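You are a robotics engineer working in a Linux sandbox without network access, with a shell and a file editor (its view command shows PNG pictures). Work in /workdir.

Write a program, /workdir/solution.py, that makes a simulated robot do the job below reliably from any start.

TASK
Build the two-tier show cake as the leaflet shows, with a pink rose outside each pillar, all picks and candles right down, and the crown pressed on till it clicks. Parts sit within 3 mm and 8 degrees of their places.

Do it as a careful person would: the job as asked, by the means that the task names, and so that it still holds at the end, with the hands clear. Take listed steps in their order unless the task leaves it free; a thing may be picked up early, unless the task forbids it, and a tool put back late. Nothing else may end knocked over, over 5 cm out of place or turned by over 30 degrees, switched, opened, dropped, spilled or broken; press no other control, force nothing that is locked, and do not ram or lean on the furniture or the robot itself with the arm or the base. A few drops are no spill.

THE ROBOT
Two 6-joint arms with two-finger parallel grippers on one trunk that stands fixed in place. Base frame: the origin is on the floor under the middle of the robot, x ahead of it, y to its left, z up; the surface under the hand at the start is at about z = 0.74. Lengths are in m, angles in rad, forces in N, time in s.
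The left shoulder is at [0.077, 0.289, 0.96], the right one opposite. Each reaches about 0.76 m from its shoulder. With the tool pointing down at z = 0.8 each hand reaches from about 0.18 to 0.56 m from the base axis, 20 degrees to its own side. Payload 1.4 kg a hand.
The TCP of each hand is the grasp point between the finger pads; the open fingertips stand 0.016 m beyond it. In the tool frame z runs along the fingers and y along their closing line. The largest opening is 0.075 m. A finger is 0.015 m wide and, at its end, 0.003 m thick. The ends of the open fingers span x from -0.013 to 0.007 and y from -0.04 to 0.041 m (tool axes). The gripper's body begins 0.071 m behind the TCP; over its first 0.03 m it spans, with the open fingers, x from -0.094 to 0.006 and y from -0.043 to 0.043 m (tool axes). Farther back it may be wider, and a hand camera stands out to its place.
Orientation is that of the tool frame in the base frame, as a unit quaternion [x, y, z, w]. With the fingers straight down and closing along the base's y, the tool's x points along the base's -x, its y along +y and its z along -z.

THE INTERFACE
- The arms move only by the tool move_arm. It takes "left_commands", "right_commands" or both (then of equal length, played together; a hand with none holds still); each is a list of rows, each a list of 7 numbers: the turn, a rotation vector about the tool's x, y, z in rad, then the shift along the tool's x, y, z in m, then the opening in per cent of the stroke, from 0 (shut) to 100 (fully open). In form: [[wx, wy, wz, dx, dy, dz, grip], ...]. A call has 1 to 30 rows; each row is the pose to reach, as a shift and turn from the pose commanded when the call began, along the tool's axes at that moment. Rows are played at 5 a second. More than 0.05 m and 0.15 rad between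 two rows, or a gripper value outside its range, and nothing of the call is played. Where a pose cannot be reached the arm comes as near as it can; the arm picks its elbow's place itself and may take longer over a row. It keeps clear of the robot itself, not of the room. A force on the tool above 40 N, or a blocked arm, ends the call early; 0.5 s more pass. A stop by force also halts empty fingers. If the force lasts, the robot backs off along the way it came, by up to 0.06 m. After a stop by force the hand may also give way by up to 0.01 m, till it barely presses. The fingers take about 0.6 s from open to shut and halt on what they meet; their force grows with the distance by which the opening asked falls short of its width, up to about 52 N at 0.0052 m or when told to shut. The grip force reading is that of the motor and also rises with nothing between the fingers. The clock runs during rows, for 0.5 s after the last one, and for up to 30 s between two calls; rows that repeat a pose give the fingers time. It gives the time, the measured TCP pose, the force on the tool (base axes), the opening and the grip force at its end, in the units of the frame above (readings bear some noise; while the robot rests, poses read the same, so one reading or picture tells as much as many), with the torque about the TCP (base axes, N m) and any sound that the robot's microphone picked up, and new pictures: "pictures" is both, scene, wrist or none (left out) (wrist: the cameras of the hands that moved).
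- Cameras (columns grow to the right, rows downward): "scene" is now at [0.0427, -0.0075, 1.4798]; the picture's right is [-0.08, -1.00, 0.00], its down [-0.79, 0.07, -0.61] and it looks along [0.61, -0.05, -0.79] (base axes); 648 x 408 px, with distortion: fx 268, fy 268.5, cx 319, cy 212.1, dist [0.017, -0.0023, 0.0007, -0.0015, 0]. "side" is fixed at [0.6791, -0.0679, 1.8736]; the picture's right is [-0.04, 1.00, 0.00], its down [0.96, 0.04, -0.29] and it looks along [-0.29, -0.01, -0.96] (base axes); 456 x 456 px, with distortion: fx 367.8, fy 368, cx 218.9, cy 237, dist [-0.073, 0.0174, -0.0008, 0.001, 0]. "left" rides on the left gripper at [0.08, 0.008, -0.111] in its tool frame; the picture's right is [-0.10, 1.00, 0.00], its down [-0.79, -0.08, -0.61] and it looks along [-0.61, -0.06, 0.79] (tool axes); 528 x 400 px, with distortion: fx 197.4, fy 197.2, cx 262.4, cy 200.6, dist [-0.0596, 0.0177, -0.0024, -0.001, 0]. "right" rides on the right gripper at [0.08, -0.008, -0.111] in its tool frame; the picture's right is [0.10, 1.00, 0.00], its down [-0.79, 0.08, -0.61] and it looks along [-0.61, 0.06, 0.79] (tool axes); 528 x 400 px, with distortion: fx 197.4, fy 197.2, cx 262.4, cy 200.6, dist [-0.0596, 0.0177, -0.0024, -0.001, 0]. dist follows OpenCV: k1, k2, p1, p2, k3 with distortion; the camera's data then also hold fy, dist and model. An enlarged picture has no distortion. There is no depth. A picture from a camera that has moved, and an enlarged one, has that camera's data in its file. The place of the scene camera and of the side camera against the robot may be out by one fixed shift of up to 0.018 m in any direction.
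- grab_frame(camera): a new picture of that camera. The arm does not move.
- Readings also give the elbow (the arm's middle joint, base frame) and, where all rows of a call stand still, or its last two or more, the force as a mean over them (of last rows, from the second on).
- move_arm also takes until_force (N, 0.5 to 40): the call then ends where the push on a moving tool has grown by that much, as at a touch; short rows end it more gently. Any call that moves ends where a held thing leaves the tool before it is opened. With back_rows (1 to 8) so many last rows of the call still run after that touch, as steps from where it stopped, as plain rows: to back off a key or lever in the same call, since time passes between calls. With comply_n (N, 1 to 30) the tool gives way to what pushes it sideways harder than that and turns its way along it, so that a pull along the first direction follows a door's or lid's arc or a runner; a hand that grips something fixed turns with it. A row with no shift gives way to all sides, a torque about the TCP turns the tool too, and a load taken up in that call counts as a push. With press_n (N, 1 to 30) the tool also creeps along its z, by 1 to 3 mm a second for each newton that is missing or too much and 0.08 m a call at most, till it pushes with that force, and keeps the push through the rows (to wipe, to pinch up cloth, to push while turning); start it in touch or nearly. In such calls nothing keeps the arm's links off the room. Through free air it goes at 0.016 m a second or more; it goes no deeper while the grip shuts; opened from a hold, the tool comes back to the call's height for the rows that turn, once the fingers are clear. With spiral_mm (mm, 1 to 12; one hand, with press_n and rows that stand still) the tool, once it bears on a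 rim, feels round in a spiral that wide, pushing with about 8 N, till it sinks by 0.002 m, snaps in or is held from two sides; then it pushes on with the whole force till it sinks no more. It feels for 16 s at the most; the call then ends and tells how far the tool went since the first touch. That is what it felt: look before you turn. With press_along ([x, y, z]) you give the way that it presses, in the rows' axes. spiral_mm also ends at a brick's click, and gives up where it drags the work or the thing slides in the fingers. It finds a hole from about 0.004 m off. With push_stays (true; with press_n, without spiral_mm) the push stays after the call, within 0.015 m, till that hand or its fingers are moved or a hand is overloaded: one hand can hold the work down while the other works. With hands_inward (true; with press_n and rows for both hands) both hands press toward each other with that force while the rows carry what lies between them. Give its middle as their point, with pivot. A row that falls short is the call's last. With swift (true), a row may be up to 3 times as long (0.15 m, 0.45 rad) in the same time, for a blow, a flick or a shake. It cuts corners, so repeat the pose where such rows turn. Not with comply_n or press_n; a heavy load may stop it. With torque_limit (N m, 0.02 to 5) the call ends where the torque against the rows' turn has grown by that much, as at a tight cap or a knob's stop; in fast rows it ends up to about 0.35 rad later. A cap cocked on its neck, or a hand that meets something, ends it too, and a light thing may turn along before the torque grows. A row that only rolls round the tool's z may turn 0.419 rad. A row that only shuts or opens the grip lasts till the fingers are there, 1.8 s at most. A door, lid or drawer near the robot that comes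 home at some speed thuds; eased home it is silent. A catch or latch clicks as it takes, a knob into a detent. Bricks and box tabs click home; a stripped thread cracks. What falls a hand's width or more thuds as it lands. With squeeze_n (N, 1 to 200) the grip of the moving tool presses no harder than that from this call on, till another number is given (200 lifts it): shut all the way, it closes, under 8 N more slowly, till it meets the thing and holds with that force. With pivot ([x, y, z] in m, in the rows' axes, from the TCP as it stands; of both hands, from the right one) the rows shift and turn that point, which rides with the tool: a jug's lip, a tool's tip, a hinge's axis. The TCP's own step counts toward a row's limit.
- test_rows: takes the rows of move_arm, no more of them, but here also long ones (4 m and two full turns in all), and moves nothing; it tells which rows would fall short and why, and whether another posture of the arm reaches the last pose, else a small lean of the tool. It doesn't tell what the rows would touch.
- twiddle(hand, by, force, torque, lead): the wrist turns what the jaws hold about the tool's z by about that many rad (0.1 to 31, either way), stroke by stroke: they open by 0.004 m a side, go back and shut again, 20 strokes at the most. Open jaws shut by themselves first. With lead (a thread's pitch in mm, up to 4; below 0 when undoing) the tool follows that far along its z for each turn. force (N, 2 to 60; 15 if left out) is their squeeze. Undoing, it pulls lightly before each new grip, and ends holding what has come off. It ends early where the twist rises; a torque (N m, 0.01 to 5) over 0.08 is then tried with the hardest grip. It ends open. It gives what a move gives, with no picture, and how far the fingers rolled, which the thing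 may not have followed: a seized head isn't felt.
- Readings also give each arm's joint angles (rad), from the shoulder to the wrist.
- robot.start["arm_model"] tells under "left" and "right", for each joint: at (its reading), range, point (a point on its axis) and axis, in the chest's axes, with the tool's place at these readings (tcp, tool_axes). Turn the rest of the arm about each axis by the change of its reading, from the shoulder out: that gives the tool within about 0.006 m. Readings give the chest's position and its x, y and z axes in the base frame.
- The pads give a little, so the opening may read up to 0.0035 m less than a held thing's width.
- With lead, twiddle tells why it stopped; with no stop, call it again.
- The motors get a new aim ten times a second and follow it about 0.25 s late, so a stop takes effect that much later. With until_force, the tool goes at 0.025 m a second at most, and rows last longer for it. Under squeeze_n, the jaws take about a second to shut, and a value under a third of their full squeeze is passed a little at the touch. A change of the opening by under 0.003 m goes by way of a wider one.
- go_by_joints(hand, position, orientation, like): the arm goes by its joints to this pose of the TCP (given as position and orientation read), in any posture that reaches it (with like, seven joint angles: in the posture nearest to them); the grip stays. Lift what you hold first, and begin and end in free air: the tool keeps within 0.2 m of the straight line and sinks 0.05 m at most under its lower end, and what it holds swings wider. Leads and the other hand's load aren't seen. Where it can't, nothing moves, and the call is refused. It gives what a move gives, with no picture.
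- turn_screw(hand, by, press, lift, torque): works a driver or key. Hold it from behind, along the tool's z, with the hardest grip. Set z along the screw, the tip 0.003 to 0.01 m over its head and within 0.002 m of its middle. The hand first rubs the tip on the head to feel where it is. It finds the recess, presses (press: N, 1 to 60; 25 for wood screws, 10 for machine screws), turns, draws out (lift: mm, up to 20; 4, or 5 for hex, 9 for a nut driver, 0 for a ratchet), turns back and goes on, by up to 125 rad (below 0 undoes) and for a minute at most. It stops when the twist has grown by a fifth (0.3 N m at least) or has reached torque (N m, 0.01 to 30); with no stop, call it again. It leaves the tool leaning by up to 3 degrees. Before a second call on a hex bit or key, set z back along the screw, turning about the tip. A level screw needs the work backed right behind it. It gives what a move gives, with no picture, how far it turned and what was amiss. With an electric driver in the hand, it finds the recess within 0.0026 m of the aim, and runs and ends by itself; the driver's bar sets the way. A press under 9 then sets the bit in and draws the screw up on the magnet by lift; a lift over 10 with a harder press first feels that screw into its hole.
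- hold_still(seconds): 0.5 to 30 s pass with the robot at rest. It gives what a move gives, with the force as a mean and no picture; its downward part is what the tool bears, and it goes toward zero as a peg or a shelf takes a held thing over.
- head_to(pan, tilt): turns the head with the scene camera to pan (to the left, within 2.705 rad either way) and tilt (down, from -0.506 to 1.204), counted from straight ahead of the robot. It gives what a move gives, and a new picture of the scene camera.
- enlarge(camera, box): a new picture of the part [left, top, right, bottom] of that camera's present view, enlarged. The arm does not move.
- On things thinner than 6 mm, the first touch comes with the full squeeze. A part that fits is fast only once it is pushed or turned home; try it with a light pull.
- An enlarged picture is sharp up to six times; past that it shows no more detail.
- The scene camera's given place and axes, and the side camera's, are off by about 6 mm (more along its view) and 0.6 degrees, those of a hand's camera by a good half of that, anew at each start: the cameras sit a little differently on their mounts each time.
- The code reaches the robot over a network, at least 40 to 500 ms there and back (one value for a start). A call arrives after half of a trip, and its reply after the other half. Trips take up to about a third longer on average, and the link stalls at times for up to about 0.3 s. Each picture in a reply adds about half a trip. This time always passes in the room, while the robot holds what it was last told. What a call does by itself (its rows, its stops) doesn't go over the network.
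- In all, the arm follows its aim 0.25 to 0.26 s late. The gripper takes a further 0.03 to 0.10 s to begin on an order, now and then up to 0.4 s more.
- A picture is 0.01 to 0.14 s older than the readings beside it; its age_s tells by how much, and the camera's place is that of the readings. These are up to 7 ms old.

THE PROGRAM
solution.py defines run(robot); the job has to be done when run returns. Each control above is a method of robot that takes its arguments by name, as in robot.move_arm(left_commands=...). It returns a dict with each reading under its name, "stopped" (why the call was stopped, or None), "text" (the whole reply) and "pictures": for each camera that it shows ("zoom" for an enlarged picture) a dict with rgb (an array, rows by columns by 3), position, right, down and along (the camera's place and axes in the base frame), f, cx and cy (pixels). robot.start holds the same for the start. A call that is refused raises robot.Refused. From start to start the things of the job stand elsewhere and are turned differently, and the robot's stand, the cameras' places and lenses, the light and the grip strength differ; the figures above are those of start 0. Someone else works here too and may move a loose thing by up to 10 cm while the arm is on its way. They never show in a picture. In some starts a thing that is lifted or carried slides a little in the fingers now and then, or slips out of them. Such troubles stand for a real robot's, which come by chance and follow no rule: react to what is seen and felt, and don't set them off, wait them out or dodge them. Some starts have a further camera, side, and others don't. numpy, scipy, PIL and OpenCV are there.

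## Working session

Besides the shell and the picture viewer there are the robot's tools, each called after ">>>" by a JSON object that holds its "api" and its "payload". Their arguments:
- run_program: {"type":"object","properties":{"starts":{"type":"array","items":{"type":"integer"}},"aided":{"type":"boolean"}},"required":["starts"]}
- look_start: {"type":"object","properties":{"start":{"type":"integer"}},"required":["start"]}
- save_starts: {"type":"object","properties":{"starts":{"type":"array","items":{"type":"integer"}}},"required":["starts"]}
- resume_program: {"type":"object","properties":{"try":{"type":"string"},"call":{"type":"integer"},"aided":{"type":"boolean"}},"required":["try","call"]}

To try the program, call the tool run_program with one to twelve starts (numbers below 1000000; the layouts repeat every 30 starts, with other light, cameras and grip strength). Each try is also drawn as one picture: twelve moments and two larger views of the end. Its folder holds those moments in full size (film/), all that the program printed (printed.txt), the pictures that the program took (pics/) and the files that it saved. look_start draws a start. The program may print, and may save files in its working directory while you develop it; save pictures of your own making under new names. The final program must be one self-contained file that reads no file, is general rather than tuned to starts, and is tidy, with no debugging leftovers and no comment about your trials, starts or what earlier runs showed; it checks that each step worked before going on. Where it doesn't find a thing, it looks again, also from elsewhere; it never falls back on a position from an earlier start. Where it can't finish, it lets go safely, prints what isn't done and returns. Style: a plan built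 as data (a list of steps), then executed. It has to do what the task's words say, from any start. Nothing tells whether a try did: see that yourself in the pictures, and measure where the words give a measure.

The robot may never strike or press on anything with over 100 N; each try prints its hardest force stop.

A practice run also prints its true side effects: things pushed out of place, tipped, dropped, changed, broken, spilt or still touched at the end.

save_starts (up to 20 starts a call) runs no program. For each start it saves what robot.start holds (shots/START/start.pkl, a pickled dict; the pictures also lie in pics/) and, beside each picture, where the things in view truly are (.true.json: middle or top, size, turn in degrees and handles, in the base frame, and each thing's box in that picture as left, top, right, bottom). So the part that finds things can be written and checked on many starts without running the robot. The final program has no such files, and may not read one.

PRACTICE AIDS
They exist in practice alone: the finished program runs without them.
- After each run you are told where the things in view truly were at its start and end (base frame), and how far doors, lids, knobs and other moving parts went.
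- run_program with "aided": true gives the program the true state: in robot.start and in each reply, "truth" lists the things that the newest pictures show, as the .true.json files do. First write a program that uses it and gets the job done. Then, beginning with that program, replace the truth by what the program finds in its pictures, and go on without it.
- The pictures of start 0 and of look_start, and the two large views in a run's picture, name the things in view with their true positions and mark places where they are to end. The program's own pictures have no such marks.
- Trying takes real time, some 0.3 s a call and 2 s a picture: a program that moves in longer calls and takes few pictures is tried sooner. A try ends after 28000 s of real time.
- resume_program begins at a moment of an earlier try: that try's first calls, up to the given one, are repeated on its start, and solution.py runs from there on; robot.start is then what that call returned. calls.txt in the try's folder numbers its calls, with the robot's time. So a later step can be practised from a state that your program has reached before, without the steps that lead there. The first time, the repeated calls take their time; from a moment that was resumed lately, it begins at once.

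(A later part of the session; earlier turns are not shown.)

```bash
cd /workdir; sed -n 1,290p src/d_job.py
```

```text
# ---------------------------------------------------------------- the job

RISE = 0.045        # a part is measured from this far above the place where it is taken
HOVER = 0.010       # gap under a pick's tip while it is lined up with its hole
PLAY = 0.016        # how much wider than a part the fingers open

# For calibration: back from the lower tier's middle, height over it, swing aside, the hand's turn, its lean in degrees.
POSTURES = ((0.12, 0.10, 0, 0, 10), (0.085, 0.055, 0, 0, 18), (0.085, 0.06, 0, 0.6, 22), (0.085, 0.06, 0, -0.6, 22),
            (0.0, 0.07, 0, 0, 45), (0.04, 0.13, 0, 0, 35), (0.22, 0.09, 0, 0, 30), (0.10, 0.11, 0.4, 0, 38),
            (0.22, 0.11, 0.4, 0, 25))


def clearance(points, columns):
    """The least gap between points and upright columns (x, y, top, radius)."""
    if not len(columns):
        return 1.0
    beside = apart(points[:, None], columns[:, :3]) - columns[:, 3]
    return np.maximum(beside, points[:, None, 2] - columns[:, 2]).min()


def gripping(part, foot, R):
    """The tool's pose that takes a part standing at foot."""
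    return Pose(foot + UP * part.hold - R @ GRIP, R)


def bearing(tool):
    """The direction, seen from above, in which a hand faces."""
    return heading(tool.R[:, 1]) - np.pi / 2


def upright(foot, tool):
    """The pose of a standing part, with its x axis pointing away from the hand."""
    return Pose(foot, spin(UP * bearing(tool)))


class Job:
    def __init__(self, robot):
        self.robot = robot
        self.arms = {hand: Arm(robot, hand) for hand in ("left", "right")}
        self.lower = Tier("lower tier", np.vstack([ring(0.042, 3), ring(0.085, 9)]), [0.0059] * 3 + [0.0044] * 9,
                          2 * np.pi / 3, 0.105, TABLE + 0.066)
        self.upper = Tier("upper tier", ring(0.04, 6), [0.0034] * 6, np.pi / 3, 0.058, POST.stored)
        self.stock = {part: [] for part in (PILLAR, PINK, YELLOW, CANDLE, CROWN)}
        self.white, self.head_shift = np.ones(3), np.zeros(3)

    # ---- what stands where

    def columns(self, beside=None):
        """All that stands up, but for what stands at one place, as rows of x, y, top and radius."""
        things = [(foot, part) for part, feet in self.stock.items() for foot in feet]
        tiers = [tier for tier in (self.lower, self.upper) if tier.pose]
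        things += [(tier.seat(hole, part), part) for tier in tiers for hole, part in tier.parts.items()]
        things += [(self.upper.pose.p, POST)] if self.upper.pose else []
        rows = [[*foot + UP * part.length, part.radius] for foot, part in things
                if beside is None or apart(foot, beside) > 0.015]
        return np.array(rows + [[*tier.pose.p, tier.radius] for tier in tiers]).reshape(-1, 4)

    def ceiling(self, start, end, below):
        """The height at which the tool passes from start to end with something reaching so far below it."""
        columns, way = self.columns(), np.linspace(start, end, 20)
        near = (apart(way[:, None], columns[:, :3]) - columns[:, 3]).min(0) < 0.11
        return np.max(columns[near, 2], initial=RACK_FLOOR + PILLAR.length) + below + 0.018

    def fly(self, arm, pose, below=0.02):
        arm.travel(pose, self.ceiling(arm.goal.p, pose.p, below))

    def park(self, arm):
        rest = Pose(np.array([0.2, 0.43 * arm.side, 1.0]), facing(0, 0))
        if apart(arm.goal.p, rest.p) > 0.03:
            arm.travel(rest, max(1.0, self.ceiling(arm.goal.p, rest.p, 0.02)))

    # ---- looking

    def head_views(self, places):
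        """Enlarged views of some places, a set for each way that the head is turned."""
        for pan, tilt in ((0.0, 1.0), (0.2, 0.9), (-0.2, 1.1)):
            head = View.of(self.robot.head_to(pan=pan, tilt=tilt)["pictures"]["scene"])
            boxes = [head.box(np.array([*place[:2], TABLE + 0.06]) + ring(0.21, 8), 0) for place in places]
            views = [View.of(self.robot.enlarge(camera="scene", box=box)["pictures"]["zoom"], self.white) for box in boxes]
            yield [replace(view, camera=view.camera + self.head_shift) for view in views]

    def find_tier(self, tier, places=()):
        """Finds a tier with the head's camera."""
        for views in self.head_views(places or [tier.pose.p]):
            for view in views:
                pose = locate_tier(view, tier)
                if pose:
                    tier.pose = pose
                    return view
        raise Trouble("the %s is not to be seen" % tier.name)

    def survey(self):
        """Clears the head's view and finds the tiers."""
        for arm in self.arms.values():
            self.park(arm)
        view = self.find_tier(self.lower, [(0.5, y) for y in (0, 0.25, -0.25)])
        self.white = whiteness(view, self.lower)
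        self.find_tier(self.upper, [(0.5, y) for y in (-0.3, 0, 0.3)])

    def sight_holes(self, arm):
        """Looks at the fingertips, and at the lower tier's holes from many postures. Returns the sightings."""
        tier, pose, sightings, tips = self.lower, self.lower.pose, [], False
        arm.opening = STROKE
        for back, up, aside, yaw, lean in POSTURES:
            place = pose.p - back * arm.outward(pose.p) + UP * up
            tool = Pose(place, facing(arm.azimuth(place) + yaw, np.radians(lean)))
            self.fly(arm, arm.above(tool.turned(spin(UP * aside * arm.side), arm.base), 0), 0.03)
            view = arm.look(pose @ ring(tier.radius, 12), pad=15 if sightings else 40)
            seen = sight_tier(view, tier, pose)
            if not seen:
                continue
            if not sightings:
                arm.lens = replace(arm.lens, white=whiteness(view, tier, view.camera @ seen))
            sightings.append((arm.q, seen))
            tips = tips or (back < 0.1 and arm.find_fingertips())
            pose, misfit = arm.calibrate(sightings, tier.pose)
            if misfit.max() > 8:
                break
        self.park(arm)
        log("cal", hand=arm.hand, sightings=[(q, seen.p, seen.R) for q, seen in sightings], mount=(arm.mount.p, arm.mount.R), shift=arm.lens_shift)
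        if sightings:
            print(arm.hand, "calibrated", len(sightings), tips, misfit.round(1), np.degrees(arm.flaws[:6]).round(2), (arm.flaws[6:10]*1e3).round(2), arm.lens_shift, pose.p, pose.yaw)
        return pose if tips and len(sightings) >= 7 and misfit.max() <= 8 else None

    def calibrate_arm(self, arm):
        """Calibrates an arm. Returns how its pose of the lower tier differs from the head's, as a shift and a turn."""
        for _ in range(4):
            before, pose = self.lower.pose, self.sight_holes(arm)
            self.find_tier(self.lower)
            print("   head", self.lower.pose.p, self.lower.pose.yaw)
            if pose and apart(before.p, self.lower.pose.p) < 0.002:
                return pose.p - before.p, wrap(pose.yaw - before.yaw)
            arm.flaws = np.zeros_like(arm.flaws)
        raise Trouble("the %s arm cannot be calibrated" % arm.hand)

    def calibrate(self):
        """Calibrates both arms. Each learns only how far off the tier is; the two distances tell where it is."""
        tier, arms = self.lower, list(self.arms.values())
        shifts, turns = map(np.array, zip(*[self.calibrate_arm(arm) for arm in arms]))
        places = tier.pose.p + shifts
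        place = least_squares(lambda p: [apart(p, arm.base) - apart(seen, arm.base) for arm, seen in zip(arms, places)],
                              tier.pose.p).x
        for k, arm in enumerate(arms):
            turn = wrap(arm.azimuth(place) - arm.azimuth(places[k]))
            arm.flaws[0] += turn * arm.chain.axes[0, 2]
            turns[k] += turn
        self.head_shift = flat(place - tier.pose.p)
        print("joined", place, self.head_shift, turns)
        tier.pose = level(place, tier.level, tier.pose.yaw + turns.mean())
        self.upper.pose += self.head_shift

    def take_stock(self, view, parts):
        """Adds the parts that a view shows standing in a rack."""
        wood = view.colour("wood")
        for part in parts:
            for foot in spot_parts(view, part, part.stored):
                ground = view.sample(wood, foot + UP * part.pick + ring(part.radius + 0.008, 24)).mean()
                known = [place for feet in self.stock.values() for place in feet]
                if ground < 0.25 or min(apart(foot, place) for place in known + [foot + 1]) < 0.025:
                    continue
                guess = level(foot, foot[2], heading(foot - view.camera.p))
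                fit = Fit(view, part, guess, [0.005, 0.004, 0.0005, 0.01, 0.01], part.pick)
                if fit.share > (0.3 if part is CROWN else 0.5):
                    self.stock[part].append(flat(fit.pose.p) + UP * part.stored)

    def look_down(self, arm, place, radius):
        """A view of a place from high above it."""
        spot = flat(place - 0.02 * arm.outward(place)) + UP * 0.95
        self.fly(arm, arm.above(Pose(spot, facing(arm.azimuth(spot), 0.1)), 0))
        return arm.look(place + ring(radius, 8))

    def inspect_rack(self, hand, parts):
        """Finds the parts in a rack afresh: roughly with the head's camera, then with a hand's."""
        arm = self.arms[hand]
        self.park(arm)
        self.stock.update({part: [] for part in parts})
        for views in self.head_views([(0.44, 0.3 * arm.side)]):
            self.take_stock(views[0], parts)
            feet = [foot for part in parts for foot in self.stock[part]]
            if feet:
                break
        else:
            raise Trouble("the parts in the rack are not to be seen")
        print({p.name: len(self.stock[p]) for p in parts})
        self.stock.update({part: [] for part in parts})
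        for shift in (0.0, 0.06):
            middle = np.mean(feet, 0) + UP * 0.04
            self.take_stock(self.look_down(arm, middle + shift * arm.outward(middle), 0.13), parts)
        print({p.name: len(self.stock[p]) for p in parts})

    def check_tier(self, arm, tier):
        """Confirms in a picture that a tier is where it was, and corrects its pose by the holes."""
        view = arm.look(tier.around())
        pose, seen = fit_holes(view, tier, tier.pose, [0.004, 0.004, 0.001, 0.006, 0.006, 0.015])
        print("   tier", seen, len(tier.empty), ((pose.p - tier.pose.p) * 1e3).round(1), round(evidence(view, tier, pose, seen), 2), pose.p[2].round(4))
        if not seen:
            raise Trouble("the %s is not where it was" % tier.name)
        tier.pose = level(pose.p, pose.p[2], pose.yaw)

    # ---- planning

    def stances(self, arm, part, foot, lean, rise):
        """Costs and tool poses for working on a part at foot, the best first."""
        columns, shape, options = self.columns(beside=foot), arm.shape(part.width + PLAY), []
        target = foot + UP * part.pick
        for yaw in np.radians(np.arange(-60, 61, 10)):
            tool = gripping(part, foot, facing(arm.azimuth(foot) + yaw, lean))
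            gap = clearance(tool @ shape, columns)
            sight = min(clearance(np.linspace(target, tool @ arm.eye().p + UP * lift, 30)[4:], columns[columns[:, 3] < 0.03])
                        for lift in (0, rise))
            if gap > 0.001:
                cost = (yaw / 0.7) ** 2 + (max(0, 0.009 - gap) / 0.003) ** 2 + min(max(0, 0.012 - sight) / 0.003, 5)
                options.append((cost, tool))
        for cost, tool in sorted(options, key=lambda option: option[0]):
            if arm.reaches(tool) and arm.reaches(tool + UP * rise):
                yield cost, tool

    def plan(self, arm, part, source, seat):
        """Tool poses that take a part at source and hold it at its seat with the same lean."""
        rise, options = part.pick + HOVER + 0.012, []
        for lean in np.radians(np.arange(24, 53, 4)):
            ends = next(self.stances(arm, part, seat, lean, rise), None)
            starts = list(islice(self.stances(arm, part, source, lean, RISE), 8)) if ends else []
            options += [(cost + ends[0] + ((lean - 0.5) / 0.2) ** 2, tool, ends[1]) for cost, tool in starts]
        for cost, take, put in sorted(options, key=lambda option: option[0]):
            if arm.allows(take + UP * RISE, take):
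                print("   plan", round(cost, 1), np.degrees([np.pi - take.tilt, wrap(heading(take.axis) - arm.azimuth(source)), wrap(heading(put.axis) - arm.azimuth(seat))]).round())
                return take, put
        raise Trouble("there is no way to reach the %s and its place" % part.name)

    # ---- handling

    def measure(self, arm, part, guess, spread, low, also=()):
        view = arm.look(np.vstack([guess @ part.hull(low), *also]), pad=12)
        return Fit(view, part, guess, spread, low)

    def take(self, arm, part, foot, R, lift):
        """Takes a part that stands near foot and lifts it. Returns its pose in the tool's frame."""
        arm.opening = part.width + PLAY
        self.fly(arm, gripping(part, foot, R) + UP * RISE)
        fit = self.measure(arm, part, upright(foot, arm.tool), [0.005, 0.005, 0.0007, 0.005, 0.005], part.pick)
        print("   above", round(fit.share, 2), fit.pose.p, ((fit.pose.p - foot) * 1e3).round(1))
        if fit.share < 0.3:
            raise Trouble("the %s is not where it was" % part.name)
        for attempt in range(6):
            foot = fit.pose.p
            if attempt > 1:
                arm.nudge(GRIP, foot + UP * part.hold - arm.tool @ GRIP)
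            else:
                arm.steer(gripping(part, foot, R) + UP * (0 if attempt else 0.02))
            fit = self.measure(arm, part, upright(foot, arm.tool), [0.001, 0.002, 0.001, 0.005, 0.005], part.pick)
            error = (fit.pose.p + UP * part.hold - arm.tool @ GRIP) @ fit.pose.R
            print("   at", round(fit.share, 2), ((fit.pose.p - foot) @ fit.pose.R * 1e3).round(1), "z", round((fit.pose.p[2] - part.stored) * 1e3, 1), "err", (error * 1e3).round(1))
            if fit.share < 0.3:
                raise Trouble("the %s is not between the fingers" % part.name)
            if (np.abs(error) < np.array([0.002, 0.0008, 0.002]) + 0.0001 * attempt).all():
                break
        arm.set_fingers(0, squeeze_n=part.squeeze)
        held = arm.tool.inverse() @ upright(fit.pose.p, arm.tool)
        print("   width", arm.width)
        self.check_grip(arm, part)
        arm.go(arm.goal + UP * lift, step=0.008)
        self.check_grip(arm, part)
        return Pose(held.p * [1, 0, 1], held.R)

    def check_grip(self, arm, part):
        if not part.width - 0.005 < arm.width < part.width + 0.003:
            raise Trouble("the %s is not in the fingers" % part.name)

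    def in_hand(self, arm, part, held, low=0.0, also=()):
        """Measures a held part. It is taken to sit as it did, unless the picture shows that it has slid."""
        guess = arm.tool @ held
        fit = self.measure(arm, part, guess, [0.001, 0.0005, 0.0007, 0.012, 0.015], low, also)
        wide = Fit(fit.view, part, guess, [0.004, 0.0007, 0.004, 0.04, 0.12], low)
        d = guess.inverse() @ fit.pose
        print("   held", round(fit.share, 2), round(wide.share, 2), "moved", (d.p * 1e3).round(1), np.degrees(unspin(d.R)[:2]).round(1), end=" ")
        if wide.share > fit.share + 0.1:
            d = guess.inverse() @ wide.pose
            print("SLID", (d.p * 1e3).round(1), np.degrees(unspin(d.R)[:2]).round(1), end=" ")
            fit, held = wide, arm.tool.inverse() @ wide.pose
        if fit.share < 0.3:
            raise Trouble("the %s is not to be seen in the fingers" % part.name)
        return fit, held

    def line_up(self, arm, part, held, find_mouth, around):
        """Brings the held part upright, with its foot just over a mouth.

        Returns how the part is held, its foot in the tool's frame as last seen, and the mouth.
```

```bash
cd /workdir; sed -n 290,560p src/d_job.py
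```

```text
        Returns how the part is held, its foot in the tool's frame as last seen, and the mouth.
        """
        mouth = find_mouth(None)
        for attempt in range(8):
            fit, held = self.in_hand(arm, part, held, also=[mouth + around])
            mouth = find_mouth(fit.view)
            error = mouth - fit.pose.p
            print("tilt", np.degrees(fit.pose.tilt).round(1), "err", (error @ fit.pose.R * 1e3).round(1))
            righted = arm.tool.turned(swing(fit.pose.axis, UP), fit.pose.p) + error + UP * HOVER
            shifted = arm.tool + error + UP * HOVER
            if fit.pose.tilt > 0.06 + 0.01 * attempt and arm.reaches(righted + UP * 0.01):
                arm.steer(righted, hop=True)
            elif apart(error, 0) > 0.006 and arm.reaches(shifted):
                arm.steer(shifted, hop=True)
            elif apart(error, 0) > 0.0007 + 0.0002 * attempt or error[2] < -0.008:
                arm.nudge(held.p, error + UP * 0.004)
            else:
                break
        return held, arm.tool.inverse() @ fit.pose.p, mouth

    def bring(self, arm, part, held, mouth, R):
        """Carries a held part to high over a mouth."""
        hovering = Pose(mouth + UP * HOVER - R @ held.p, R)
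        self.fly(arm, arm.above(hovering, hovering.p[2] + 0.025), part.hold)
        self.check_grip(arm, part)

    def enter(self, arm, part, held, R, find_mouth, around, length):
        """Lowers a held part into or onto a mouth by its whole length, trying a little nearer and farther if need be.

        Returns its foot in the tool's frame, and the mouth.
        """
        rise = 0.0
        for shift in (0, 0, -0.0015, 0.0015, -0.003, 0.003, 0):
            def aim(view):
                seen = find_mouth(view)
                sight = arm.tool @ arm.eye().p - seen
                return seen + sight * rise / sight[2] - shift * unit(flat(sight))

            def depth():
                return (mouth - arm.tool @ foot)[2]

            arm.steer(Pose(aim(None) + UP * HOVER - R @ held.p, R))
            held, foot, mouth = self.line_up(arm, part, held, aim, around)
            R = swing((arm.tool @ held).axis, UP) @ arm.tool.R if (arm.tool @ held).tilt < 0.06 else arm.tool.R
            R = R if arm.reaches(Pose(mouth + UP * HOVER - R @ foot, R)) else arm.tool.R
            arm.nudge(foot, mouth - UP * 0.008 - arm.tool @ foot)
            touch = depth()
            print("   depth", round(depth() * 1e3, 1), ((arm.tool @ foot - mouth) @ (arm.tool @ held).R * 1e3).round(1)[:2], end="")
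            if depth() < 0.004:
                arm.nudge(foot, -UP * 0.006)
                print(" then", round(depth() * 1e3, 1), end="")
            if depth() > 0.0035:
                arm.steer(Pose(mouth - UP * (length + 0.003) - R @ foot, R), step=0.005)
                print(" full", round(depth() * 1e3, 1), "off", ((arm.tool @ foot - mouth) @ (arm.tool @ held).R * 1e3).round(1)[:2])
                if depth() > length - 0.005:
                    return foot, mouth
            print("   BLOCKED")
            arm.look(np.vstack([mouth + ring(0.012, 8), mouth + UP * 0.03]))
            rise -= touch if -0.005 < touch < 0.001 else 0
            arm.go(arm.above(arm.tool, arm.tool.p[2] + depth() + 0.03), step=0.008)
        raise Trouble("the %s does not go into its place" % part.name)

    def push_home(self, arm, foot, forces, sound=None):
        """Presses a held part down, harder each time until a sound is heard, and relaxes again."""
        relaxed = (arm.aim + arm.q) / 2
        for force in forces:
            if not (sound and sound in arm.heard):
                z = (arm.tool @ foot)[2]
                arm.press(foot, force)
                print("   pressed", force, round(((arm.tool @ foot)[2] - z) * 1e3, 1))
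        arm.ease(relaxed, 0.012)

    def insert(self, arm, part, held, tier, hole, R):
        def find_mouth(view):
            nonlocal pose
            if view:
                pose, seen = fit_holes(view, tier, pose, [0.003, 0.003, 0.00005, 0.001, 0.001, 0.005])
                print("*" if hole in seen else "-", end=" ")
            return pose @ tier.holes[hole]

        self.bring(arm, part, held, tier.pose @ tier.holes[hole], R)
        self.check_tier(arm, tier)
        pose = tier.pose
        foot, mouth = self.enter(arm, part, held, R, find_mouth, ring(0.012, 8), part.pick)
        self.push_home(arm, foot, [3])
        arm.set_fingers(part.width + PLAY)
        tier.parts[hole] = part
        seat = mouth - UP * part.pick
        fit = self.measure(arm, part, upright(seat, arm.tool), [0.0007, 0.0015, 0.003, 0.02, 0.02], part.pick)
        print("   seated", round(fit.share, 2), ((fit.pose.p - seat) @ fit.pose.R * 1e3).round(1))
        arm.go(arm.above(arm.goal, arm.goal.p[2] + 0.04), step=0.012)

    def set_parts(self, hand, part, tier, holes):
        arm, tier = self.arms[hand], getattr(self, tier)
        for hole in sorted(set(holes) & set(tier.empty), key=lambda hole: -apart(tier.seat(hole, part), arm.base)):
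            checkpoint(self)
            self.stock[part].sort(key=lambda foot: apart(foot, arm.base))
            foot = self.stock[part][-1]
            print(part.name, hole, foot, "t", self.robot.now, self.robot.n)
            take, put = self.plan(arm, part, foot, tier.seat(hole, part))
            held = self.take(arm, part, foot, take.R, part.pick + 0.02)
            self.stock[part].pop()
            self.insert(arm, part, held, tier, hole, put.R)

    # ---- the upper tier

    def tier_in_hand(self, arm, held):
        view = arm.look((arm.tool @ held) @ ring(0.05, 12), pad=15)
        pose, seen = fit_holes(view, self.upper, arm.tool @ held, [0.005] * 3 + [0.1] * 3)
        d = (arm.tool @ held).inverse() @ pose
        print("   tier in hand", seen, (d.p * 1e3).round(1), np.degrees(unspin(d.R)).round(1), "z", pose.p[2].round(4), "tilt", np.degrees(pose.tilt).round(1))
        if len(seen) < 4:
            raise Trouble("the upper tier is not to be seen in the fingers")
        return arm.tool.inverse() @ pose

    def find_pegs(self, arm, held):
        """Shows the held tier's underside to the other hand. Returns a pose of it whose x axis lies along a peg."""
        other = self.arms["left"]
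        spot = flat(self.lower.pose.p) + [-0.05, -0.15, 0.96]
        eye = spot + [-0.1, 0.42, -PLATE.length - 0.008]
        easy = (arm.tool @ held).yaw + arm.azimuth(spot) - bearing(arm.tool)
        pose = level(spot, spot[2], easy + wrap(heading(spot - eye) - easy, np.pi / 3))
        self.fly(arm, pose @ held.inverse(), POST.hold + PLATE.length + 0.025)
        arm.steer(pose @ held.inverse())
        R = facing(heading(spot - eye) + 0.55, np.radians(42))
        other.opening = 0.004
        self.fly(other, Pose(eye - R @ other.eye().p, R))
        held = self.tier_in_hand(arm, held)
        plate = arm.tool @ held @ Pose(-UP * PLATE.length)
        fit = self.measure(other, PLATE, plate, [0.004, 0.004, 0.004, 0.015, 0.015], -1.0)
        gold = cv2.GaussianBlur(fit.view.colour("gold").astype(np.float32), (0, 0), 0.001 * fit.scale)
        seen = fit.view.sample(gold, fit.pose @ (PEGS - UP * PEG * 0.6))
        print("   pegs", round(fit.share, 2), ((fit.pose.p - plate.p) * 1e3).round(1), seen.round(2))
        self.park(other)
        lead = seen[0::2].sum() - seen[1::2].sum()
        if abs(lead) < 1:
            raise Trouble("the pegs of the upper tier are not to be seen")
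        return held, heading(PEGS[0 if lead > 0 else 1])

    def find_pillars(self, arm):
        tier, holes = self.lower, [0, 1, 2]
        seats = np.array([tier.seat(hole, PILLAR) for hole in holes])
        view = arm.look(np.vstack([seat + PILLAR.hull(PILLAR.pick) for seat in seats]))
        axes = spin(UP * heading(tier.pose.p - view.camera.p))
        fits = [Fit(view, PILLAR, Pose(seat, axes), [0.003, 0.003, 0.002, 0.005, 0.005], PILLAR.pick) for seat in seats]
        print("   pillars", [round(fit.share, 2) for fit in fits], [((fit.pose.p - seat) @ axes * 1e3).round(1) for fit, seat in zip(fits, seats)])
        good = [k for k in holes if fits[k].share > 0.45]
        if len(good) < 2:
            raise Trouble("the pillars are not where they were")
        marks = np.array([[0, 0, PILLAR.pick], [0, 0, PILLAR.length]])

        def placed(x):
            return Pose(tier.pose.p + x[:3], spin(UP * x[3]) @ tier.pose.R)

        def misses(x):
            gaps = [view.project(placed(x) @ (tier.holes[k] - UP * PILLAR.pick + marks)) - view.project(fits[k].pose @ marks)
                    for k in good]
            return np.r_[np.ravel(gaps) / (0.0003 * fits[0].scale), x / [0.005, 0.005, 0.002, 0.05]]

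        x = least_squares(misses, np.zeros(4), x_scale=0.001).x
        print("   lower", (x * 1e3).round(1))
        return placed(x)

    def set_tier(self):
        arm, upper, lower = self.arms["right"], self.upper, self.lower
        self.park(self.arms["left"])
        print("upper tier", "t", self.robot.now, self.robot.n)
        height = PILLAR.length - PILLAR.pick + PLATE.length
        seat = lower.pose.p + UP * height
        for lean in np.radians(np.arange(32, 53, 4)):
            if all(arm.reaches(gripping(POST, seat, facing(arm.azimuth(seat) + yaw, lean - 0.06)) + UP * 0.04)
                   for yaw in (-0.55, 0.55)):
                break
        upper.pose = locate_tier(self.look_down(arm, upper.pose.p, 0.12), upper)
        post = upper.pose.p
        yaw = arm.azimuth(post) + wrap(arm.azimuth(seat) - lower.pose.yaw + upper.pose.yaw - arm.azimuth(post), np.pi / 3)
        print("   lean", np.degrees(lean), "yaw", np.degrees(yaw - arm.azimuth(post)))
        held = self.take(arm, POST, post, facing(yaw, lean), 0.05)
        held = Pose(held.p, held.R @ spin(UP * (upper.pose.yaw - yaw)))
        upper.pose = None
        held, peg = self.find_pegs(arm, self.tier_in_hand(arm, held))
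        held = self.tier_in_hand(arm, held)
        pegged = held @ Pose(np.zeros(3), spin(UP * peg))
        seats = [level(seat, seat[2], lower.pose.yaw + k * lower.period) for k in range(3)]
        k = min(range(3), key=lambda k: abs(wrap(bearing(seats[k] @ pegged.inverse()) - arm.azimuth(seat))))
        onto = Pose(UP * height, spin(UP * (k * lower.period - peg)))
        tool = lower.pose @ onto @ held.inverse()
        print("   put yaw", np.degrees(wrap(bearing(tool) - arm.azimuth(seat))))
        aside = min((flat(tool.R[:, 1]) * way * 0.135 for way in (-1, 1)), key=lambda shift: apart(tool.p + shift, arm.base))
        self.fly(arm, arm.above(tool + aside, tool.p[2] + 0.055), POST.hold + PLATE.length + 0.025)
        pose = self.find_pillars(arm) @ onto
        arm.go(arm.above(pose @ held.inverse(), tool.p[2] + 0.055), step=0.012)
        for attempt in range(4):
            arm.steer(pose @ held.inverse() + UP * (PEG + HOVER), hop=attempt > 0)
            held = self.tier_in_hand(arm, held)
            error = pose.inverse() @ arm.tool @ held
            print("   hover", (error.p * 1e3).round(1), np.degrees(unspin(error.R)).round(1))
            if apart(error.p, 0) < 0.0012 and np.linalg.norm(unspin(error.R)) < 0.02:
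                break
        arm.steer(pose @ held.inverse() + -UP * 0.004, step=0.003)
        for _ in range(2):
            held = self.tier_in_hand(arm, held)
            error = pose.inverse() @ arm.tool @ held
            print("   down", (error.p * 1e3).round(1), np.degrees(unspin(error.R)).round(1))
            arm.go(arm.goal + -UP * 0.006, step=0.003)
        arm.set_fingers(POST.width + PLAY)
        upper.level = lower.level + height
        held = self.tier_in_hand(arm, arm.tool.inverse() @ pose)
        upper.pose = level((arm.tool @ held).p, upper.level, (arm.tool @ held).yaw)
        print("   rests", ((arm.tool @ held).p - pose.p) * 1e3)
        arm.go(arm.above(arm.goal, arm.goal.p[2] + 0.06), step=0.012)

    # ---- the crown

    def set_crown(self):
        arm, tier = self.arms["right"], self.upper
        print("crown", "t", self.robot.now, self.robot.n)
        foot, top = self.stock[CROWN][-1], tier.pose.p + UP * POST.length
        take, put = self.plan(arm, CROWN, foot, top)
        held = self.take(arm, CROWN, foot, take.R, 0.03)
        self.stock[CROWN].pop()

        def find_mouth(view):
            if view:
                fit = Fit(view, POST, upright(tier.pose.p, arm.tool), [0.001, 0.002, 0.0005, 0.005, 0.005], 0.0)
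                print("post", round(fit.share, 2), ((fit.pose.p - tier.pose.p) @ fit.pose.R * 1e3).round(1), end=" ")
                return fit.pose @ (UP * POST.length)
            return tier.pose.p + UP * POST.length

        self.bring(arm, CROWN, held, top, put.R)
        view = arm.look(tier.pose.p + POST.hull(), pad=25)
        fit = Fit(view, POST, upright(tier.pose.p, arm.tool), [0.004, 0.004, 0.001, 0.005, 0.005], 0.0)
        print("   post", round(fit.share, 2), ((fit.pose.p - tier.pose.p) @ fit.pose.R * 1e3).round(1))
        tier.pose = Pose(fit.pose.p, tier.pose.R)
        arm.heard = ""
        foot, mouth = self.enter(arm, CROWN, held, put.R, find_mouth, POST.hull() - UP * POST.length, STUD - 0.001)
        self.push_home(arm, foot, (3, 5, 8, 12), "snap")
        if "snap" not in arm.heard:
            raise Trouble("the crown did not click")
        arm.set_fingers(CROWN.width + PLAY)
        seat = mouth - UP * STUD
        fit = self.measure(arm, CROWN, upright(seat, arm.tool), [0.002, 0.002, 0.002, 0.02, 0.02], 0, [tier.pose.p + POST.hull()])
        print("   seated", round(fit.share, 2), ((fit.pose.p - find_mouth(fit.view) + UP * STUD) @ fit.pose.R * 1e3).round(1), np.degrees(fit.pose.tilt).round(1))
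        arm.go(arm.above(arm.goal, arm.goal.p[2] + 0.05), step=0.012)
        self.park(arm)


PLAN = [
    ("look over the table", Job.survey, ()),
    ("calibrate the arms", Job.calibrate, ()),
    ("find the roses", Job.inspect_rack, ("left", (PINK, YELLOW, PILLAR))),
    ("pillars", Job.set_parts, ("left", PILLAR, "lower", (0, 1, 2))),
    ("pink roses", Job.set_parts, ("left", PINK, "lower", (3, 6, 9))),
    ("yellow roses", Job.set_parts, ("left", YELLOW, "lower", (4, 5, 7, 8, 10, 11))),
    ("find the candles", Job.inspect_rack, ("right", (CANDLE, CROWN))),
    ("upper tier", Job.set_tier, ()),
    ("candles", Job.set_parts, ("right", CANDLE, "upper", range(6))),
    ("crown", Job.set_crown, ()),
]


def run(robot):
    job = Job(robot)
    for done, (name, step, arguments) in enumerate(PLAN):
        step(job, *arguments)
```

```bash
cd /workdir; ls runs/023_start10 runs/023_start10/film | head -40; cat tmp/v.py; cat tmp/cal1.py; cat tmp/cal2.py; cat tmp/cal6.py; cat tmp/cal7.py; cat res.sh
```

```text
runs/023_start10:
calls.txt
film
film.png
log.pkl
pics
printed.txt
solution.py

runs/023_start10/film:
00_0s.png
01_33s.png
02_87s.png
03_121s.png
04_176s.png
05_250s.png
06_389s.png
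07_540s.png
08_647s.png
09_758s.png
10_937s.png
11_1007s.png
"""usage: v.py run pattern cols size [from to]  -> tmp/a.png"""
import sys, pickle, re, glob, numpy as np, cv2
sys.path.insert(0, '/workdir')
from PIL import Image, ImageDraw
import final as F
np.set_printoptions(precision=4, suppress=True, linewidth=200)
PARTS = {p.name: p for p in vars(F).values() if isinstance(p, F.Part)}
def load(run):
    if not run.endswith('.pkl'): run = sorted(glob.glob('/workdir/runs/%s*/log.pkl' % run))[0]
    return pickle.load(open(run, 'rb'))
def view(e):
    v = e['view']
    return F.View(cv2.imdecode(v['png'], 1), v['f'], v['c'], F.Pose(v['p'], v['R']), v['white'])
def draw(v, part, pose, low, img, col, k=1.0):
    o = F.Outline(v, part, pose, low)
    for x, y in (v.project(pose @ o.points) + .5) * k:
        if 0 <= x < img.shape[1] and 0 <= y < img.shape[0]: img[int(y), int(x)] = col
def tile(e, size, marks=True, gain=True):
    v = view(e); k = size / max(v.rgb.shape[:2])
    img = cv2.resize(v.rgb, None, fx=k, fy=k, interpolation=cv2.INTER_AREA if k < 1 else cv2.INTER_CUBIC)
    if gain: img = np.clip(img * (235 / np.percentile(img, 99.5)), 0, 255).astype(np.uint8)
    lab = ''
    for f in e.get('fits', []) if marks else []:
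        if f['part'] in PARTS:
            draw(v, PARTS[f['part']], F.Pose(*f['guess']), f['low'], img, (0, 120, 255), k)
            draw(v, PARTS[f['part']], F.Pose(*f['pose']), f['low'], img, (0, 255, 0), k)
        lab += ' %.2f' % f['share']
    if e['tag'] != 'scene': img = img[::-1, ::-1].copy()
    return lab, img
def sheet(items, cols, out='/workdir/tmp/a.png'):
    ims = []
    for lab, a in items:
        i = Image.fromarray(a); d = ImageDraw.Draw(i); d.rectangle((0, 0, 6 * len(lab) + 3, 12), fill=0); d.text((2, 1), lab, fill=(255, 255, 0)); ims.append(i)
    rows = [ims[k:k + cols] for k in range(0, len(ims), cols)]
    W = Image.new('RGB', (max(sum(i.width + 2 for i in r) for r in rows), sum(max(i.height for i in r) + 2 for r in rows)))
    y = 0
    for r in rows:
        x = 0
        for i in r: W.paste(i, (x, y)); x += i.width + 2
        y += max(i.height for i in r) + 2
    W.save(out)
if __name__ == '__main__':
    a = [x for x in sys.argv if not x.startswith('--')]
    L = load(a[1]); es = [e for e in L if 'view' in e and (re.search(a[2], e['tag']) or str(e['n']) in a[2].split(','))]
    if len(a) > 5: es = es[int(a[5]):int(a[6]) if len(a) > 6 else None]
    items = []
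    for e in es:
        lab, img = tile(e, int(a[4]), '--raw' not in sys.argv)
        items.append(('%d %s%s' % (e['n'], e['tag'], lab), img))
    sheet(items, int(a[3])); print(len(items))
import sys; sys.path.insert(0,'tmp')
from v import *
import zlib
def state(L,k=-1):
    S=[e for e in L if e['tag']=='state']; return pickle.loads(zlib.decompress(S[k]['state']))
def lower(): return F.Tier("lower tier", np.vstack([F.ring(0.042, 3), F.ring(0.085, 9)]), [0.0059] * 3 + [0.0044] * 9, 2*np.pi/3,0.105,F.TABLE+0.066)
def getpose(o): return F.Pose(o[2]['p'],o[2]['R'])
if __name__=='__main__':
  for s in sys.argv[1:]:
    L=load('023_start%s'%s); t=lower()
    S=[e for e in L if e['tag']=='state']; st=pickle.loads(zlib.decompress([e for e in S if e['step']==2][0]['state']))
    P=getpose(st[2]['lower'][2]['pose']); print('start',s,P.p)
    for e in L:
        if e['tag'] in('check_tier',) and e['hand']=='left':
            v=view(e); p,seen=F.fit_holes(v,t,P,[0.01,0.01,0.002,0.01,0.01,0.02])
            p,seen=F.fit_holes(v,t,p,[0.05]*3+[0.2]*3)
            out=F.unit(F.flat(P.p-v.camera.p)); A=np.array([out,np.cross(F.UP,out),F.UP])
            print(e['n'],len(seen),'q',np.degrees(e['q']).round(0),'d',(A@(p.p-P.p)*1e3).round(1),'rot',np.degrees(A@F.unspin(p.R@P.R.T)).round(1),'camz',v.camera.p[2].round(3))
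    print([np.degrees(q).round(0) for q,_,_ in [e for e in L if e['tag']=='cal'][0]['sightings']] if s=='2' else '')
import sys; sys.path.insert(0,'tmp')
from cal1 import *
import json
def mkarm(st,hand):
    d=st[2]['arms'][1]; o=dict(d)[hand][2]
    a=object.__new__(F.Arm); a.hand=hand
    c=object.__new__(F.Chain); c.__dict__.update(o['chain'][2]); c.tool=getpose(c.tool); a.chain=c
    a.base=o['base']; a.flaws=o['flaws']; a.mount=getpose(o['mount']); a.lens_shift=o['lens_shift']; return a
def truth(s,name='lower cake tier'):
    T=json.load(open(sorted(glob.glob('/workdir/shots/%s/pics/*scene*.true.json'%s))[0]))
    T=T if isinstance(T,list) else T.get('things',T)
    return np.array([t for t in T if t['name']==name][0]['centre'])
D={}
if __name__=='__main__':
  for s in [2,3,5,8,9,10,11,12,14,15,16,17]:
    L=load('023_start%s'%s); t=lower()
    S=[e for e in L if e['tag']=='state']; st=pickle.loads(zlib.decompress([e for e in S if e['step']==2][0]['state']))
    P=getpose(st[2]['lower'][2]['pose']); a=mkarm(st,'left')
    sg=[(q,F.Pose(p,R)) for q,p,R in [e for e in L if e['tag']=='cal'][0]['sightings']]
    ex=[]
    for e in [e for e in L if e['tag']=='check_tier' and e['hand']=='left'][:6]:
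        v=view(e); p,seen=F.fit_holes(v,t,P,[0.01,0.01,0.002,0.01,0.01,0.02]); p,seen=F.fit_holes(v,t,p,[0.05]*3+[0.2]*3)
        if len(seen)>=5: ex.append((e['q'],v.camera.inverse()@p))
    T=truth(s); D[s]=dict(a=a,sg=sg,ex=ex,T=T,P=P,right=(mkarm(st,'right'),[(q,F.Pose(p,R)) for q,p,R in [e for e in L if e['tag']=='cal'][1]['sightings']]))
    for name,g in (('base',sg),('all ',sg+ex)):
        p,m=a.calibrate(g,P); print(s,name,'dist err',round((F.apart(p.p,a.base)-F.apart(T,a.base))*1e3,1),np.degrees(a.flaws[:6]).round(1),(a.flaws[6:10]*1e3).round(1),np.degrees(a.flaws[10:]).round(1),m.round(1))
  pickle.dump(D,open('tmp/cal.pkl','wb'))
import sys; sys.path.insert(0,'tmp')
from cal1 import *
from scipy.optimize import least_squares
D=pickle.load(open('tmp/cal.pkl','rb')); UP=F.UP
def lin(a,q,c,lam):
    t,ax,pt=a.chain.walk(q); J=np.vstack([np.cross(ax,t.p-pt).T,0.2*ax.T])
    return np.linalg.solve(J.T@J+lam*np.eye(6),J.T@np.r_[c,0,0,0])
def fit(a,sg,P,T,mode):
    n=len(sg)
    spread=np.r_[[0.03]*6,[0.001]*4,[0.005]*3,[0.0005]*2,0.1,[0.002]*n,[0.02]*3]
    usual=np.r_[[0]*6,[0.0012]*3,[0]*(len(spread)-9)]
    g=np.r_[T[:2],0.806]
    def mis(y):
        x=usual+y*spread; t=F.Pose(g+[x[13],x[14],0],F.spin(UP*x[15])@P.R); er=[]; z=x[16+n:]
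        for (q,seen),pl in zip(sg,x[16:16+n]):
            if mode=='ik':
                goal=a.chain.pose(q)+z; qq=q
                for _ in range(5):
                    h,ax,pt=a.chain.walk(qq); J=np.vstack([np.cross(ax,h.p-pt).T,0.2*ax.T])
                    qq=qq+np.linalg.solve(J.T@J+1e-6*np.eye(6),J.T@np.r_[goal.p-h.p,0.2*F.unspin(goal.R@h.R.T)])
                q=qq
            elif mode!='base': q=q+lin(a,q,z,mode)
            pose=a.true(q+np.eye(6)[0]*pl,x[:13])@a.eye(x[:13])@seen
            if mode=='base': pose=pose+z
            er+=[(pose.p-t.p)/0.0004,F.unspin(pose.R@t.R.T)/0.0015]
        return np.r_[np.ravel(er),y]
    f=least_squares(mis,np.zeros(len(spread)),method='lm',ftol=1e-4,max_nfev=1500); x=usual+f.x*spread
    return x,np.sqrt((f.fun[:6*n].reshape(-1,6)**2).mean(1)),2*f.cost,x[16+n:]
if __name__=='__main__':
  for s in (16,2,10):
    d=D[s]
    for mode in ('base','ik',1e-6,1e-4,4e-4,25e-4):
        x,m,c,z=fit(d['a'],d['sg']+d['ex'][:4],d['P'],d['T'],mode)
        print(s,mode,round(c),np.degrees(x[:6]).round(1),(x[6:10]*1e3).round(1),(z*1e3).round(1),m.round(1))
import sys; sys.path.insert(0,'tmp')
from cal6 import *
R=[]
for s,d in D.items():
    st=pickle.load(open('shots/%d/start.pkl'%s,'rb'))
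    for a,sg in ((d['a'],d['sg']+d['ex'][:3 if s==14 else 4]),d['right']):
        x,m,c,z=fit(a,sg,d['P'],d['T'],1e-6)
        R.append((s,a,x,z))
        q0=np.array(st[a.hand+'_joint angles'])[F.Chain.JOINTS]
        e=a.chain.pose(q0).p-a.true(q0,x[:13]).p
        print(s,a.hand[0],round(c),np.degrees(x[:6]).round(1),(x[6:10]*1e3).round(1),'c',(z*1e3).round(1),'q1',np.degrees(q0[0]).round(),'c-home',((z-e)*1e3).round(1),m.max().round(1))
pickle.dump(R,open('tmp/cal7.pkl','wb'))
#!/bin/bash
# res.sh RUN [N] [extra]: list checkpoints, or build a solution that resumes at checkpoint N
cd /workdir; python3 - "$@" <<'PY'
import sys,pickle,glob,base64,os
L=pickle.load(open(sorted(glob.glob('runs/%s*/log.pkl'%sys.argv[1]))[0],'rb')); S=[e for e in L if e['tag']=='state']
if len(sys.argv)<3: print([(e['step'],e['n']) for e in S])
else:
    e=[e for e in S if e['n']==int(sys.argv[2])][-1]
    open('tmp/state.py','w').write('_STATE=(%d,%d,%r)\n'%(e['step'],e['n'],base64.b64encode(e['state']))+(open(sys.argv[3]).read() if len(sys.argv)>3 else ''))
    os.system('./mk.sh tmp/state.py')
PY
```

View /workdir/runs/023_start10/film.png

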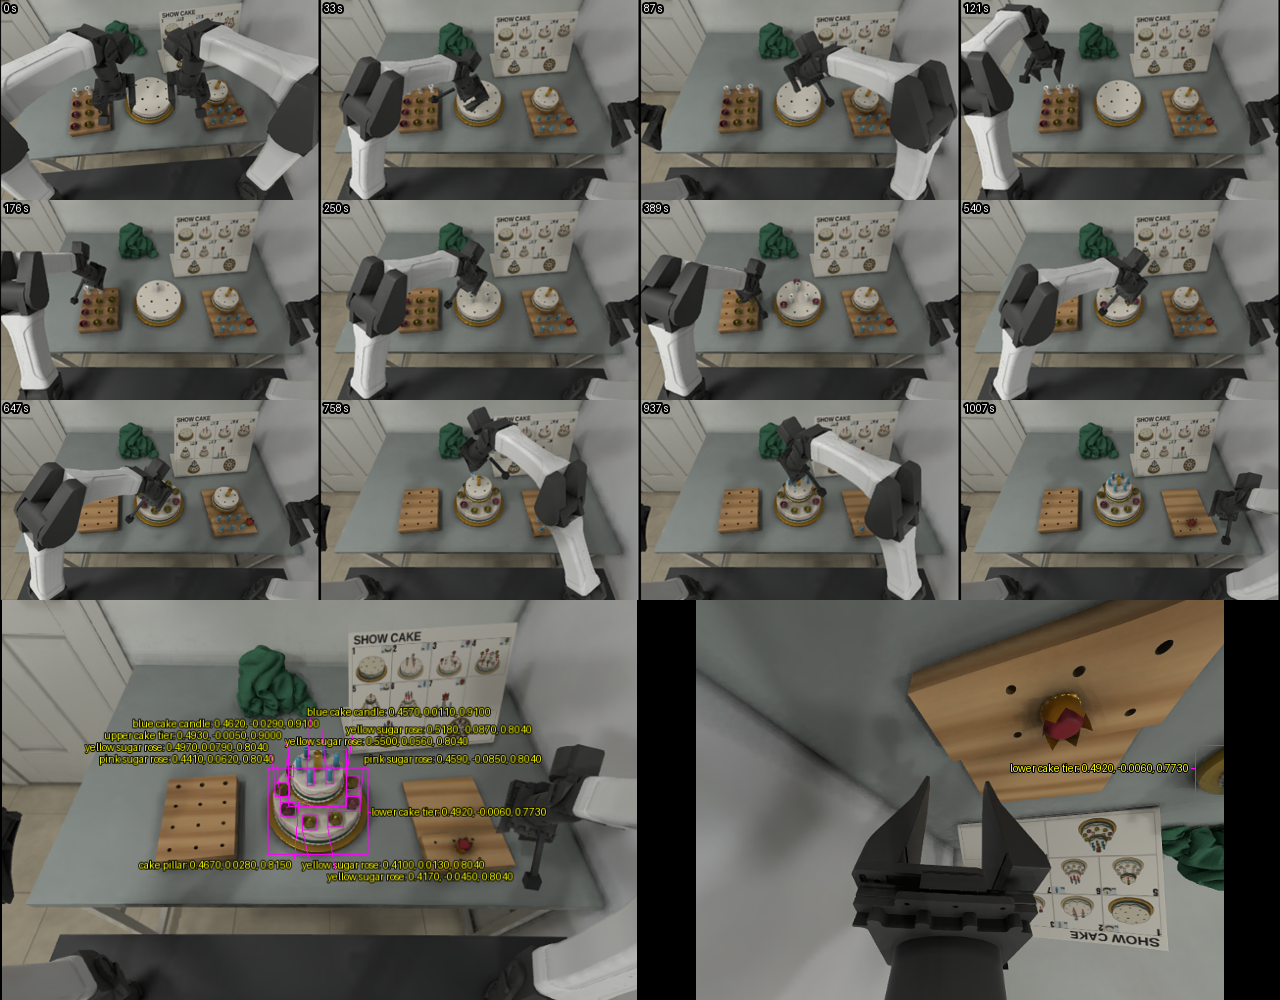

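```bash
cd /workdir; tail -30 runs/023_start10/printed.txt | cut -c1-400; python3 tmp/cal7.py
```

```text
   above 0.82 [ 0.3426 -0.3359  0.7485] [ 0.3 -0.6  0.5]
   at 0.88 [ 0.4 -0.4 -0. ] z 0.4 err [  0.   -0.3 -19.1]
   at 0.88 [ 0.1  0.1 -0.1] z 0.4 err [-0.2  0.2 -1.7]
   width 0.0105
   tier [4, 5] 2 [ 0.4 -0.7  0.3] 0.83 0.8984
   held 0.54 0.55 moved [ 0.3 -0.4  0. ] [ 0.  -0.2] * tilt 0.5 err [  0.5  -0.4 -11.4]
   held 0.53 0.55 moved [ 0.1 -0.2 -0.1] [0.2 0.2] * tilt 0.2 err [-1.5  0.2 -9.7]
   held 0.56 0.57 moved [ 0.  -0.2 -0.1] [0.3 0.2] * tilt 0.7 err [-0.2  1.  -4.2]
   depth 9.6 [-0.4 -0.2] full 18.2 off [0.1 0.3]
   pressed 3 -0.4
   seated 0.81 [0.2 0.5 0.1]
candle 5 [ 0.3393 -0.2916  0.748 ] t 951.8 544
   plan 0.0 [28.  0.  0.]
   above 0.88 [ 0.3399 -0.2913  0.7481] [0.6 0.2 0.1]
   at 0.91 [ 0.1 -0.2  0.4] z 0.5 err [ -1.    0.1 -20. ]
   at 0.89 [ 0.6 -0.2 -0.1] z 0.5 err [ 1.4 -0.8  0.7]
   width 0.0108
   tier [5] 1 [ 0.  -0.3 -0. ] 1.0 0.8984
   held 0.58 0.61 moved [ 0.4 -0.3 -0.3] [0.2 0.1] * tilt 0.2 err [ -0.5  -0.4 -10.4]
   held 0.59 0.62 moved [ 0.7 -0.3 -0.4] [0.2 0.1] * tilt 0.0 err [-1.1 -0.3 -7.5]
   held 0.6 0.63 moved [ 0.8 -0.3 -0.4] [0.2 0. ] * tilt 0.1 err [-0.8  0.3 -6. ]
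   depth 8.6 [-0.2 -0.6] full 18.6 off [ 0.9 -0.5]
   pressed 3 -0.3
   seated 0.79 [-0.1 -0.4  0. ]
== crown 568 994.6
crown t 994.6 568
   plan 0.0 [28.  0.  0.]
   above 0.1 [ 0.3783 -0.4275  0.7662] [ 7.  -3.4  0.2]
CRASH 572 1003.5 Trouble('the crown is not where it was') [('g', 1402), ('set_crown', 1293), ('take', 1030)]
cpu 76
2 l 283 [-1.2 -0.6  0.1  5.7 -0.5 -2.5] [1.  2.  3.2 0.5] c [18.8 -8.7 -1.7] q1 -36.0 c-home [ -5.3 -20.2   1.1] 3.0
2 r 224 [-1.  -1.6  1.1 -0.5 -0.1 -4. ] [1.8 1.9 2.5 0.3] c [-1.2  7.8  3.3] q1 28.0 c-home [-3.1 -1.5  0.8] 2.9
3 l 289 [-0.2  0.  -1.   2.9  0.6  1.9] [0.4 2.2 3.3 0.5] c [ 5.9  0.8 -0.7] q1 -34.0 c-home [-4.5 -4.4  2.2] 3.6
3 r 115 [-0.4 -1.2  0.4 -0.5 -0.5 -1.1] [1.3 2.3 2.8 0.2] c [-0.7  0.8  2.5] q1 30.0 c-home [-2.9 -1.7  1.4] 2.0
5 l 214 [ 1.4 -1.2  0.1 -3.2  2.5 -2.8] [1.1 1.9 2.5 0.1] c [-10.1   2.8   2. ] q1 -36.0 c-home [-1.8 11.9  3.2] 2.6
5 r 186 [ 1.6 -1.5  0.  -2.9  3.2  2.5] [1.6 1.9 2.5 0.2] c [-8.7 -4.9  1.7] q1 29.0 c-home [-0.3  0.6  0.7] 2.7
8 l 203 [ 0.8 -0.8 -0.1 -1.6  0.7 -1.9] [1.3 1.5 2.1 0.2] c [-4.9  5.1  0.9] q1 -33.0 c-home [0.6 8.3 1. ] 2.3
8 r 252 [ 0.  -1.5  0.8 -1.6  0.8  4.2] [1.9 1.5 2.3 0.3] c [-4.5 -1.7  3.4] q1 29.0 c-home [-2.4  0.1  1.3] 3.0
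9 l 216 [ 0.5 -0.6 -0.5  1.6  2.7 -3.4] [1.1 2.3 3.5 0.3] c [ 3.  -5.4  0.8] q1 -34.0 c-home [-6.  -2.3  4.2] 2.5
9 r 126 [ 0.9 -1.   0.4 -3.9  0.4 -0.4] [1.1 1.9 2.3 0.2] c [-9.7 -7.4  5.1] q1 32.0 c-home [-2.   2.1  1.7] 2.4
10 l 154 [ 1.  -0.6 -0.5 -3.6 -0.6  1.6] [1.1 2.1 2.3 0.4] c [-9.7 11.1  2.9] q1 33.0 c-home [-2.2 -4.2  0.9] 2.0
10 r 119 [ 0.4 -1.5  0.8 -0.7  1.3  3.5] [1.4 2.3 2.4 0.3] c [ 0.3 -1.4  3. ] q1 31.0 c-home [-2.  -1.8  0.9] 1.8
11 l 133 [ 0.1 -0.5 -0.6  2.9  1.5  0.6] [0.7 1.8 2.8 0.3] c [ 7.5 -1.1 -1.8] q1 -34.0 c-home [-4.6 -5.3  2.1] 1.8
11 r 201 [ 2.6 -1.9  0.4 -3.3  5.1  1.9] [2.1 1.7 2.6 0.2] c [-4.6 -5.7  2.1] q1 28.0 c-home [ 4.2 -1.6  0.3] 2.8
12 l 184 [-0.5 -0.6 -0.4 -0.4 -0.9 -0.5] [1.2 1.8 2.8 0.3] c [-4.7  0.8  1.5] q1 -34.0 c-home [-3.9  1.5  1.6] 2.1
12 r 83 [ 0.1 -1.3  0.  -3.3 -0.7  1.7] [1.1 2.8 2.5 0.2] c [-11.3  -5.8   2.3] q1 33.0 c-home [-4.4  3.3  1.9] 1.6
14 l 208 [-2.3 -0.1 -1.1  3.  -3.2  0.4] [0.7 2.1 3.1 0.3] c [ 1.2 -3.6 -2.5] q1 -35.0 c-home [-8.6 -9.8 -0.5] 2.5
14 r 75 [ 0.8 -0.8  0.4 -3.9  0.8 -3.4] [1.  2.1 1.9 0.2] c [-9.3 -3.5  6.3] q1 30.0 c-home [-0.   1.8  1.8] 1.6
15 l 206 [ 1.  -0.5  0.  -2.5  0.6 -2.2] [1.  1.3 2.1 0.2] c [-6.2  6.2  3. ] q1 -35.0 c-home [ 2.9 11.   1.5] 2.5
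15 r 132 [ 1.  -1.6  1.1 -6.5 -1.  -0.2] [1.7 1.5 1.9 0.3] c [-17.  -11.6   6.9] q1 39.0 c-home [-6.3  7.2  2.9] 2.2
16 l 265 [-0.  -0.9 -0.1  6.8  1.1 -0.5] [0.9 1.6 3.1 0.5] c [28.4 -2.9 -4.4] q1 31.0 c-home [ 4.2 15.9  1.7] 2.7
16 r 145 [-0.7 -1.2  0.6 -0.1 -0.3 -2.9] [1.4 1.8 2.  0.2] c [-0.8  4.6  2.1] q1 30.0 c-home [-3.2 -2.2  0.9] 2.2
17 l 163 [ 0.7 -0.6 -0.6 -0.6  1.8  2. ] [0.9 2.2 1.9 0.3] c [-3.1  3.7  1.5] q1 -32.0 c-home [-2.4  5.1  3.2] 2.0
17 r 65 [ 1.3 -1.1 -0.7 -3.5  1.5 -4.3] [1.1 3.  2.4 0.2] c [-13.2  -2.5   2. ] q1 28.0 c-home [-2.7  2.1  1.8] 1.5
```

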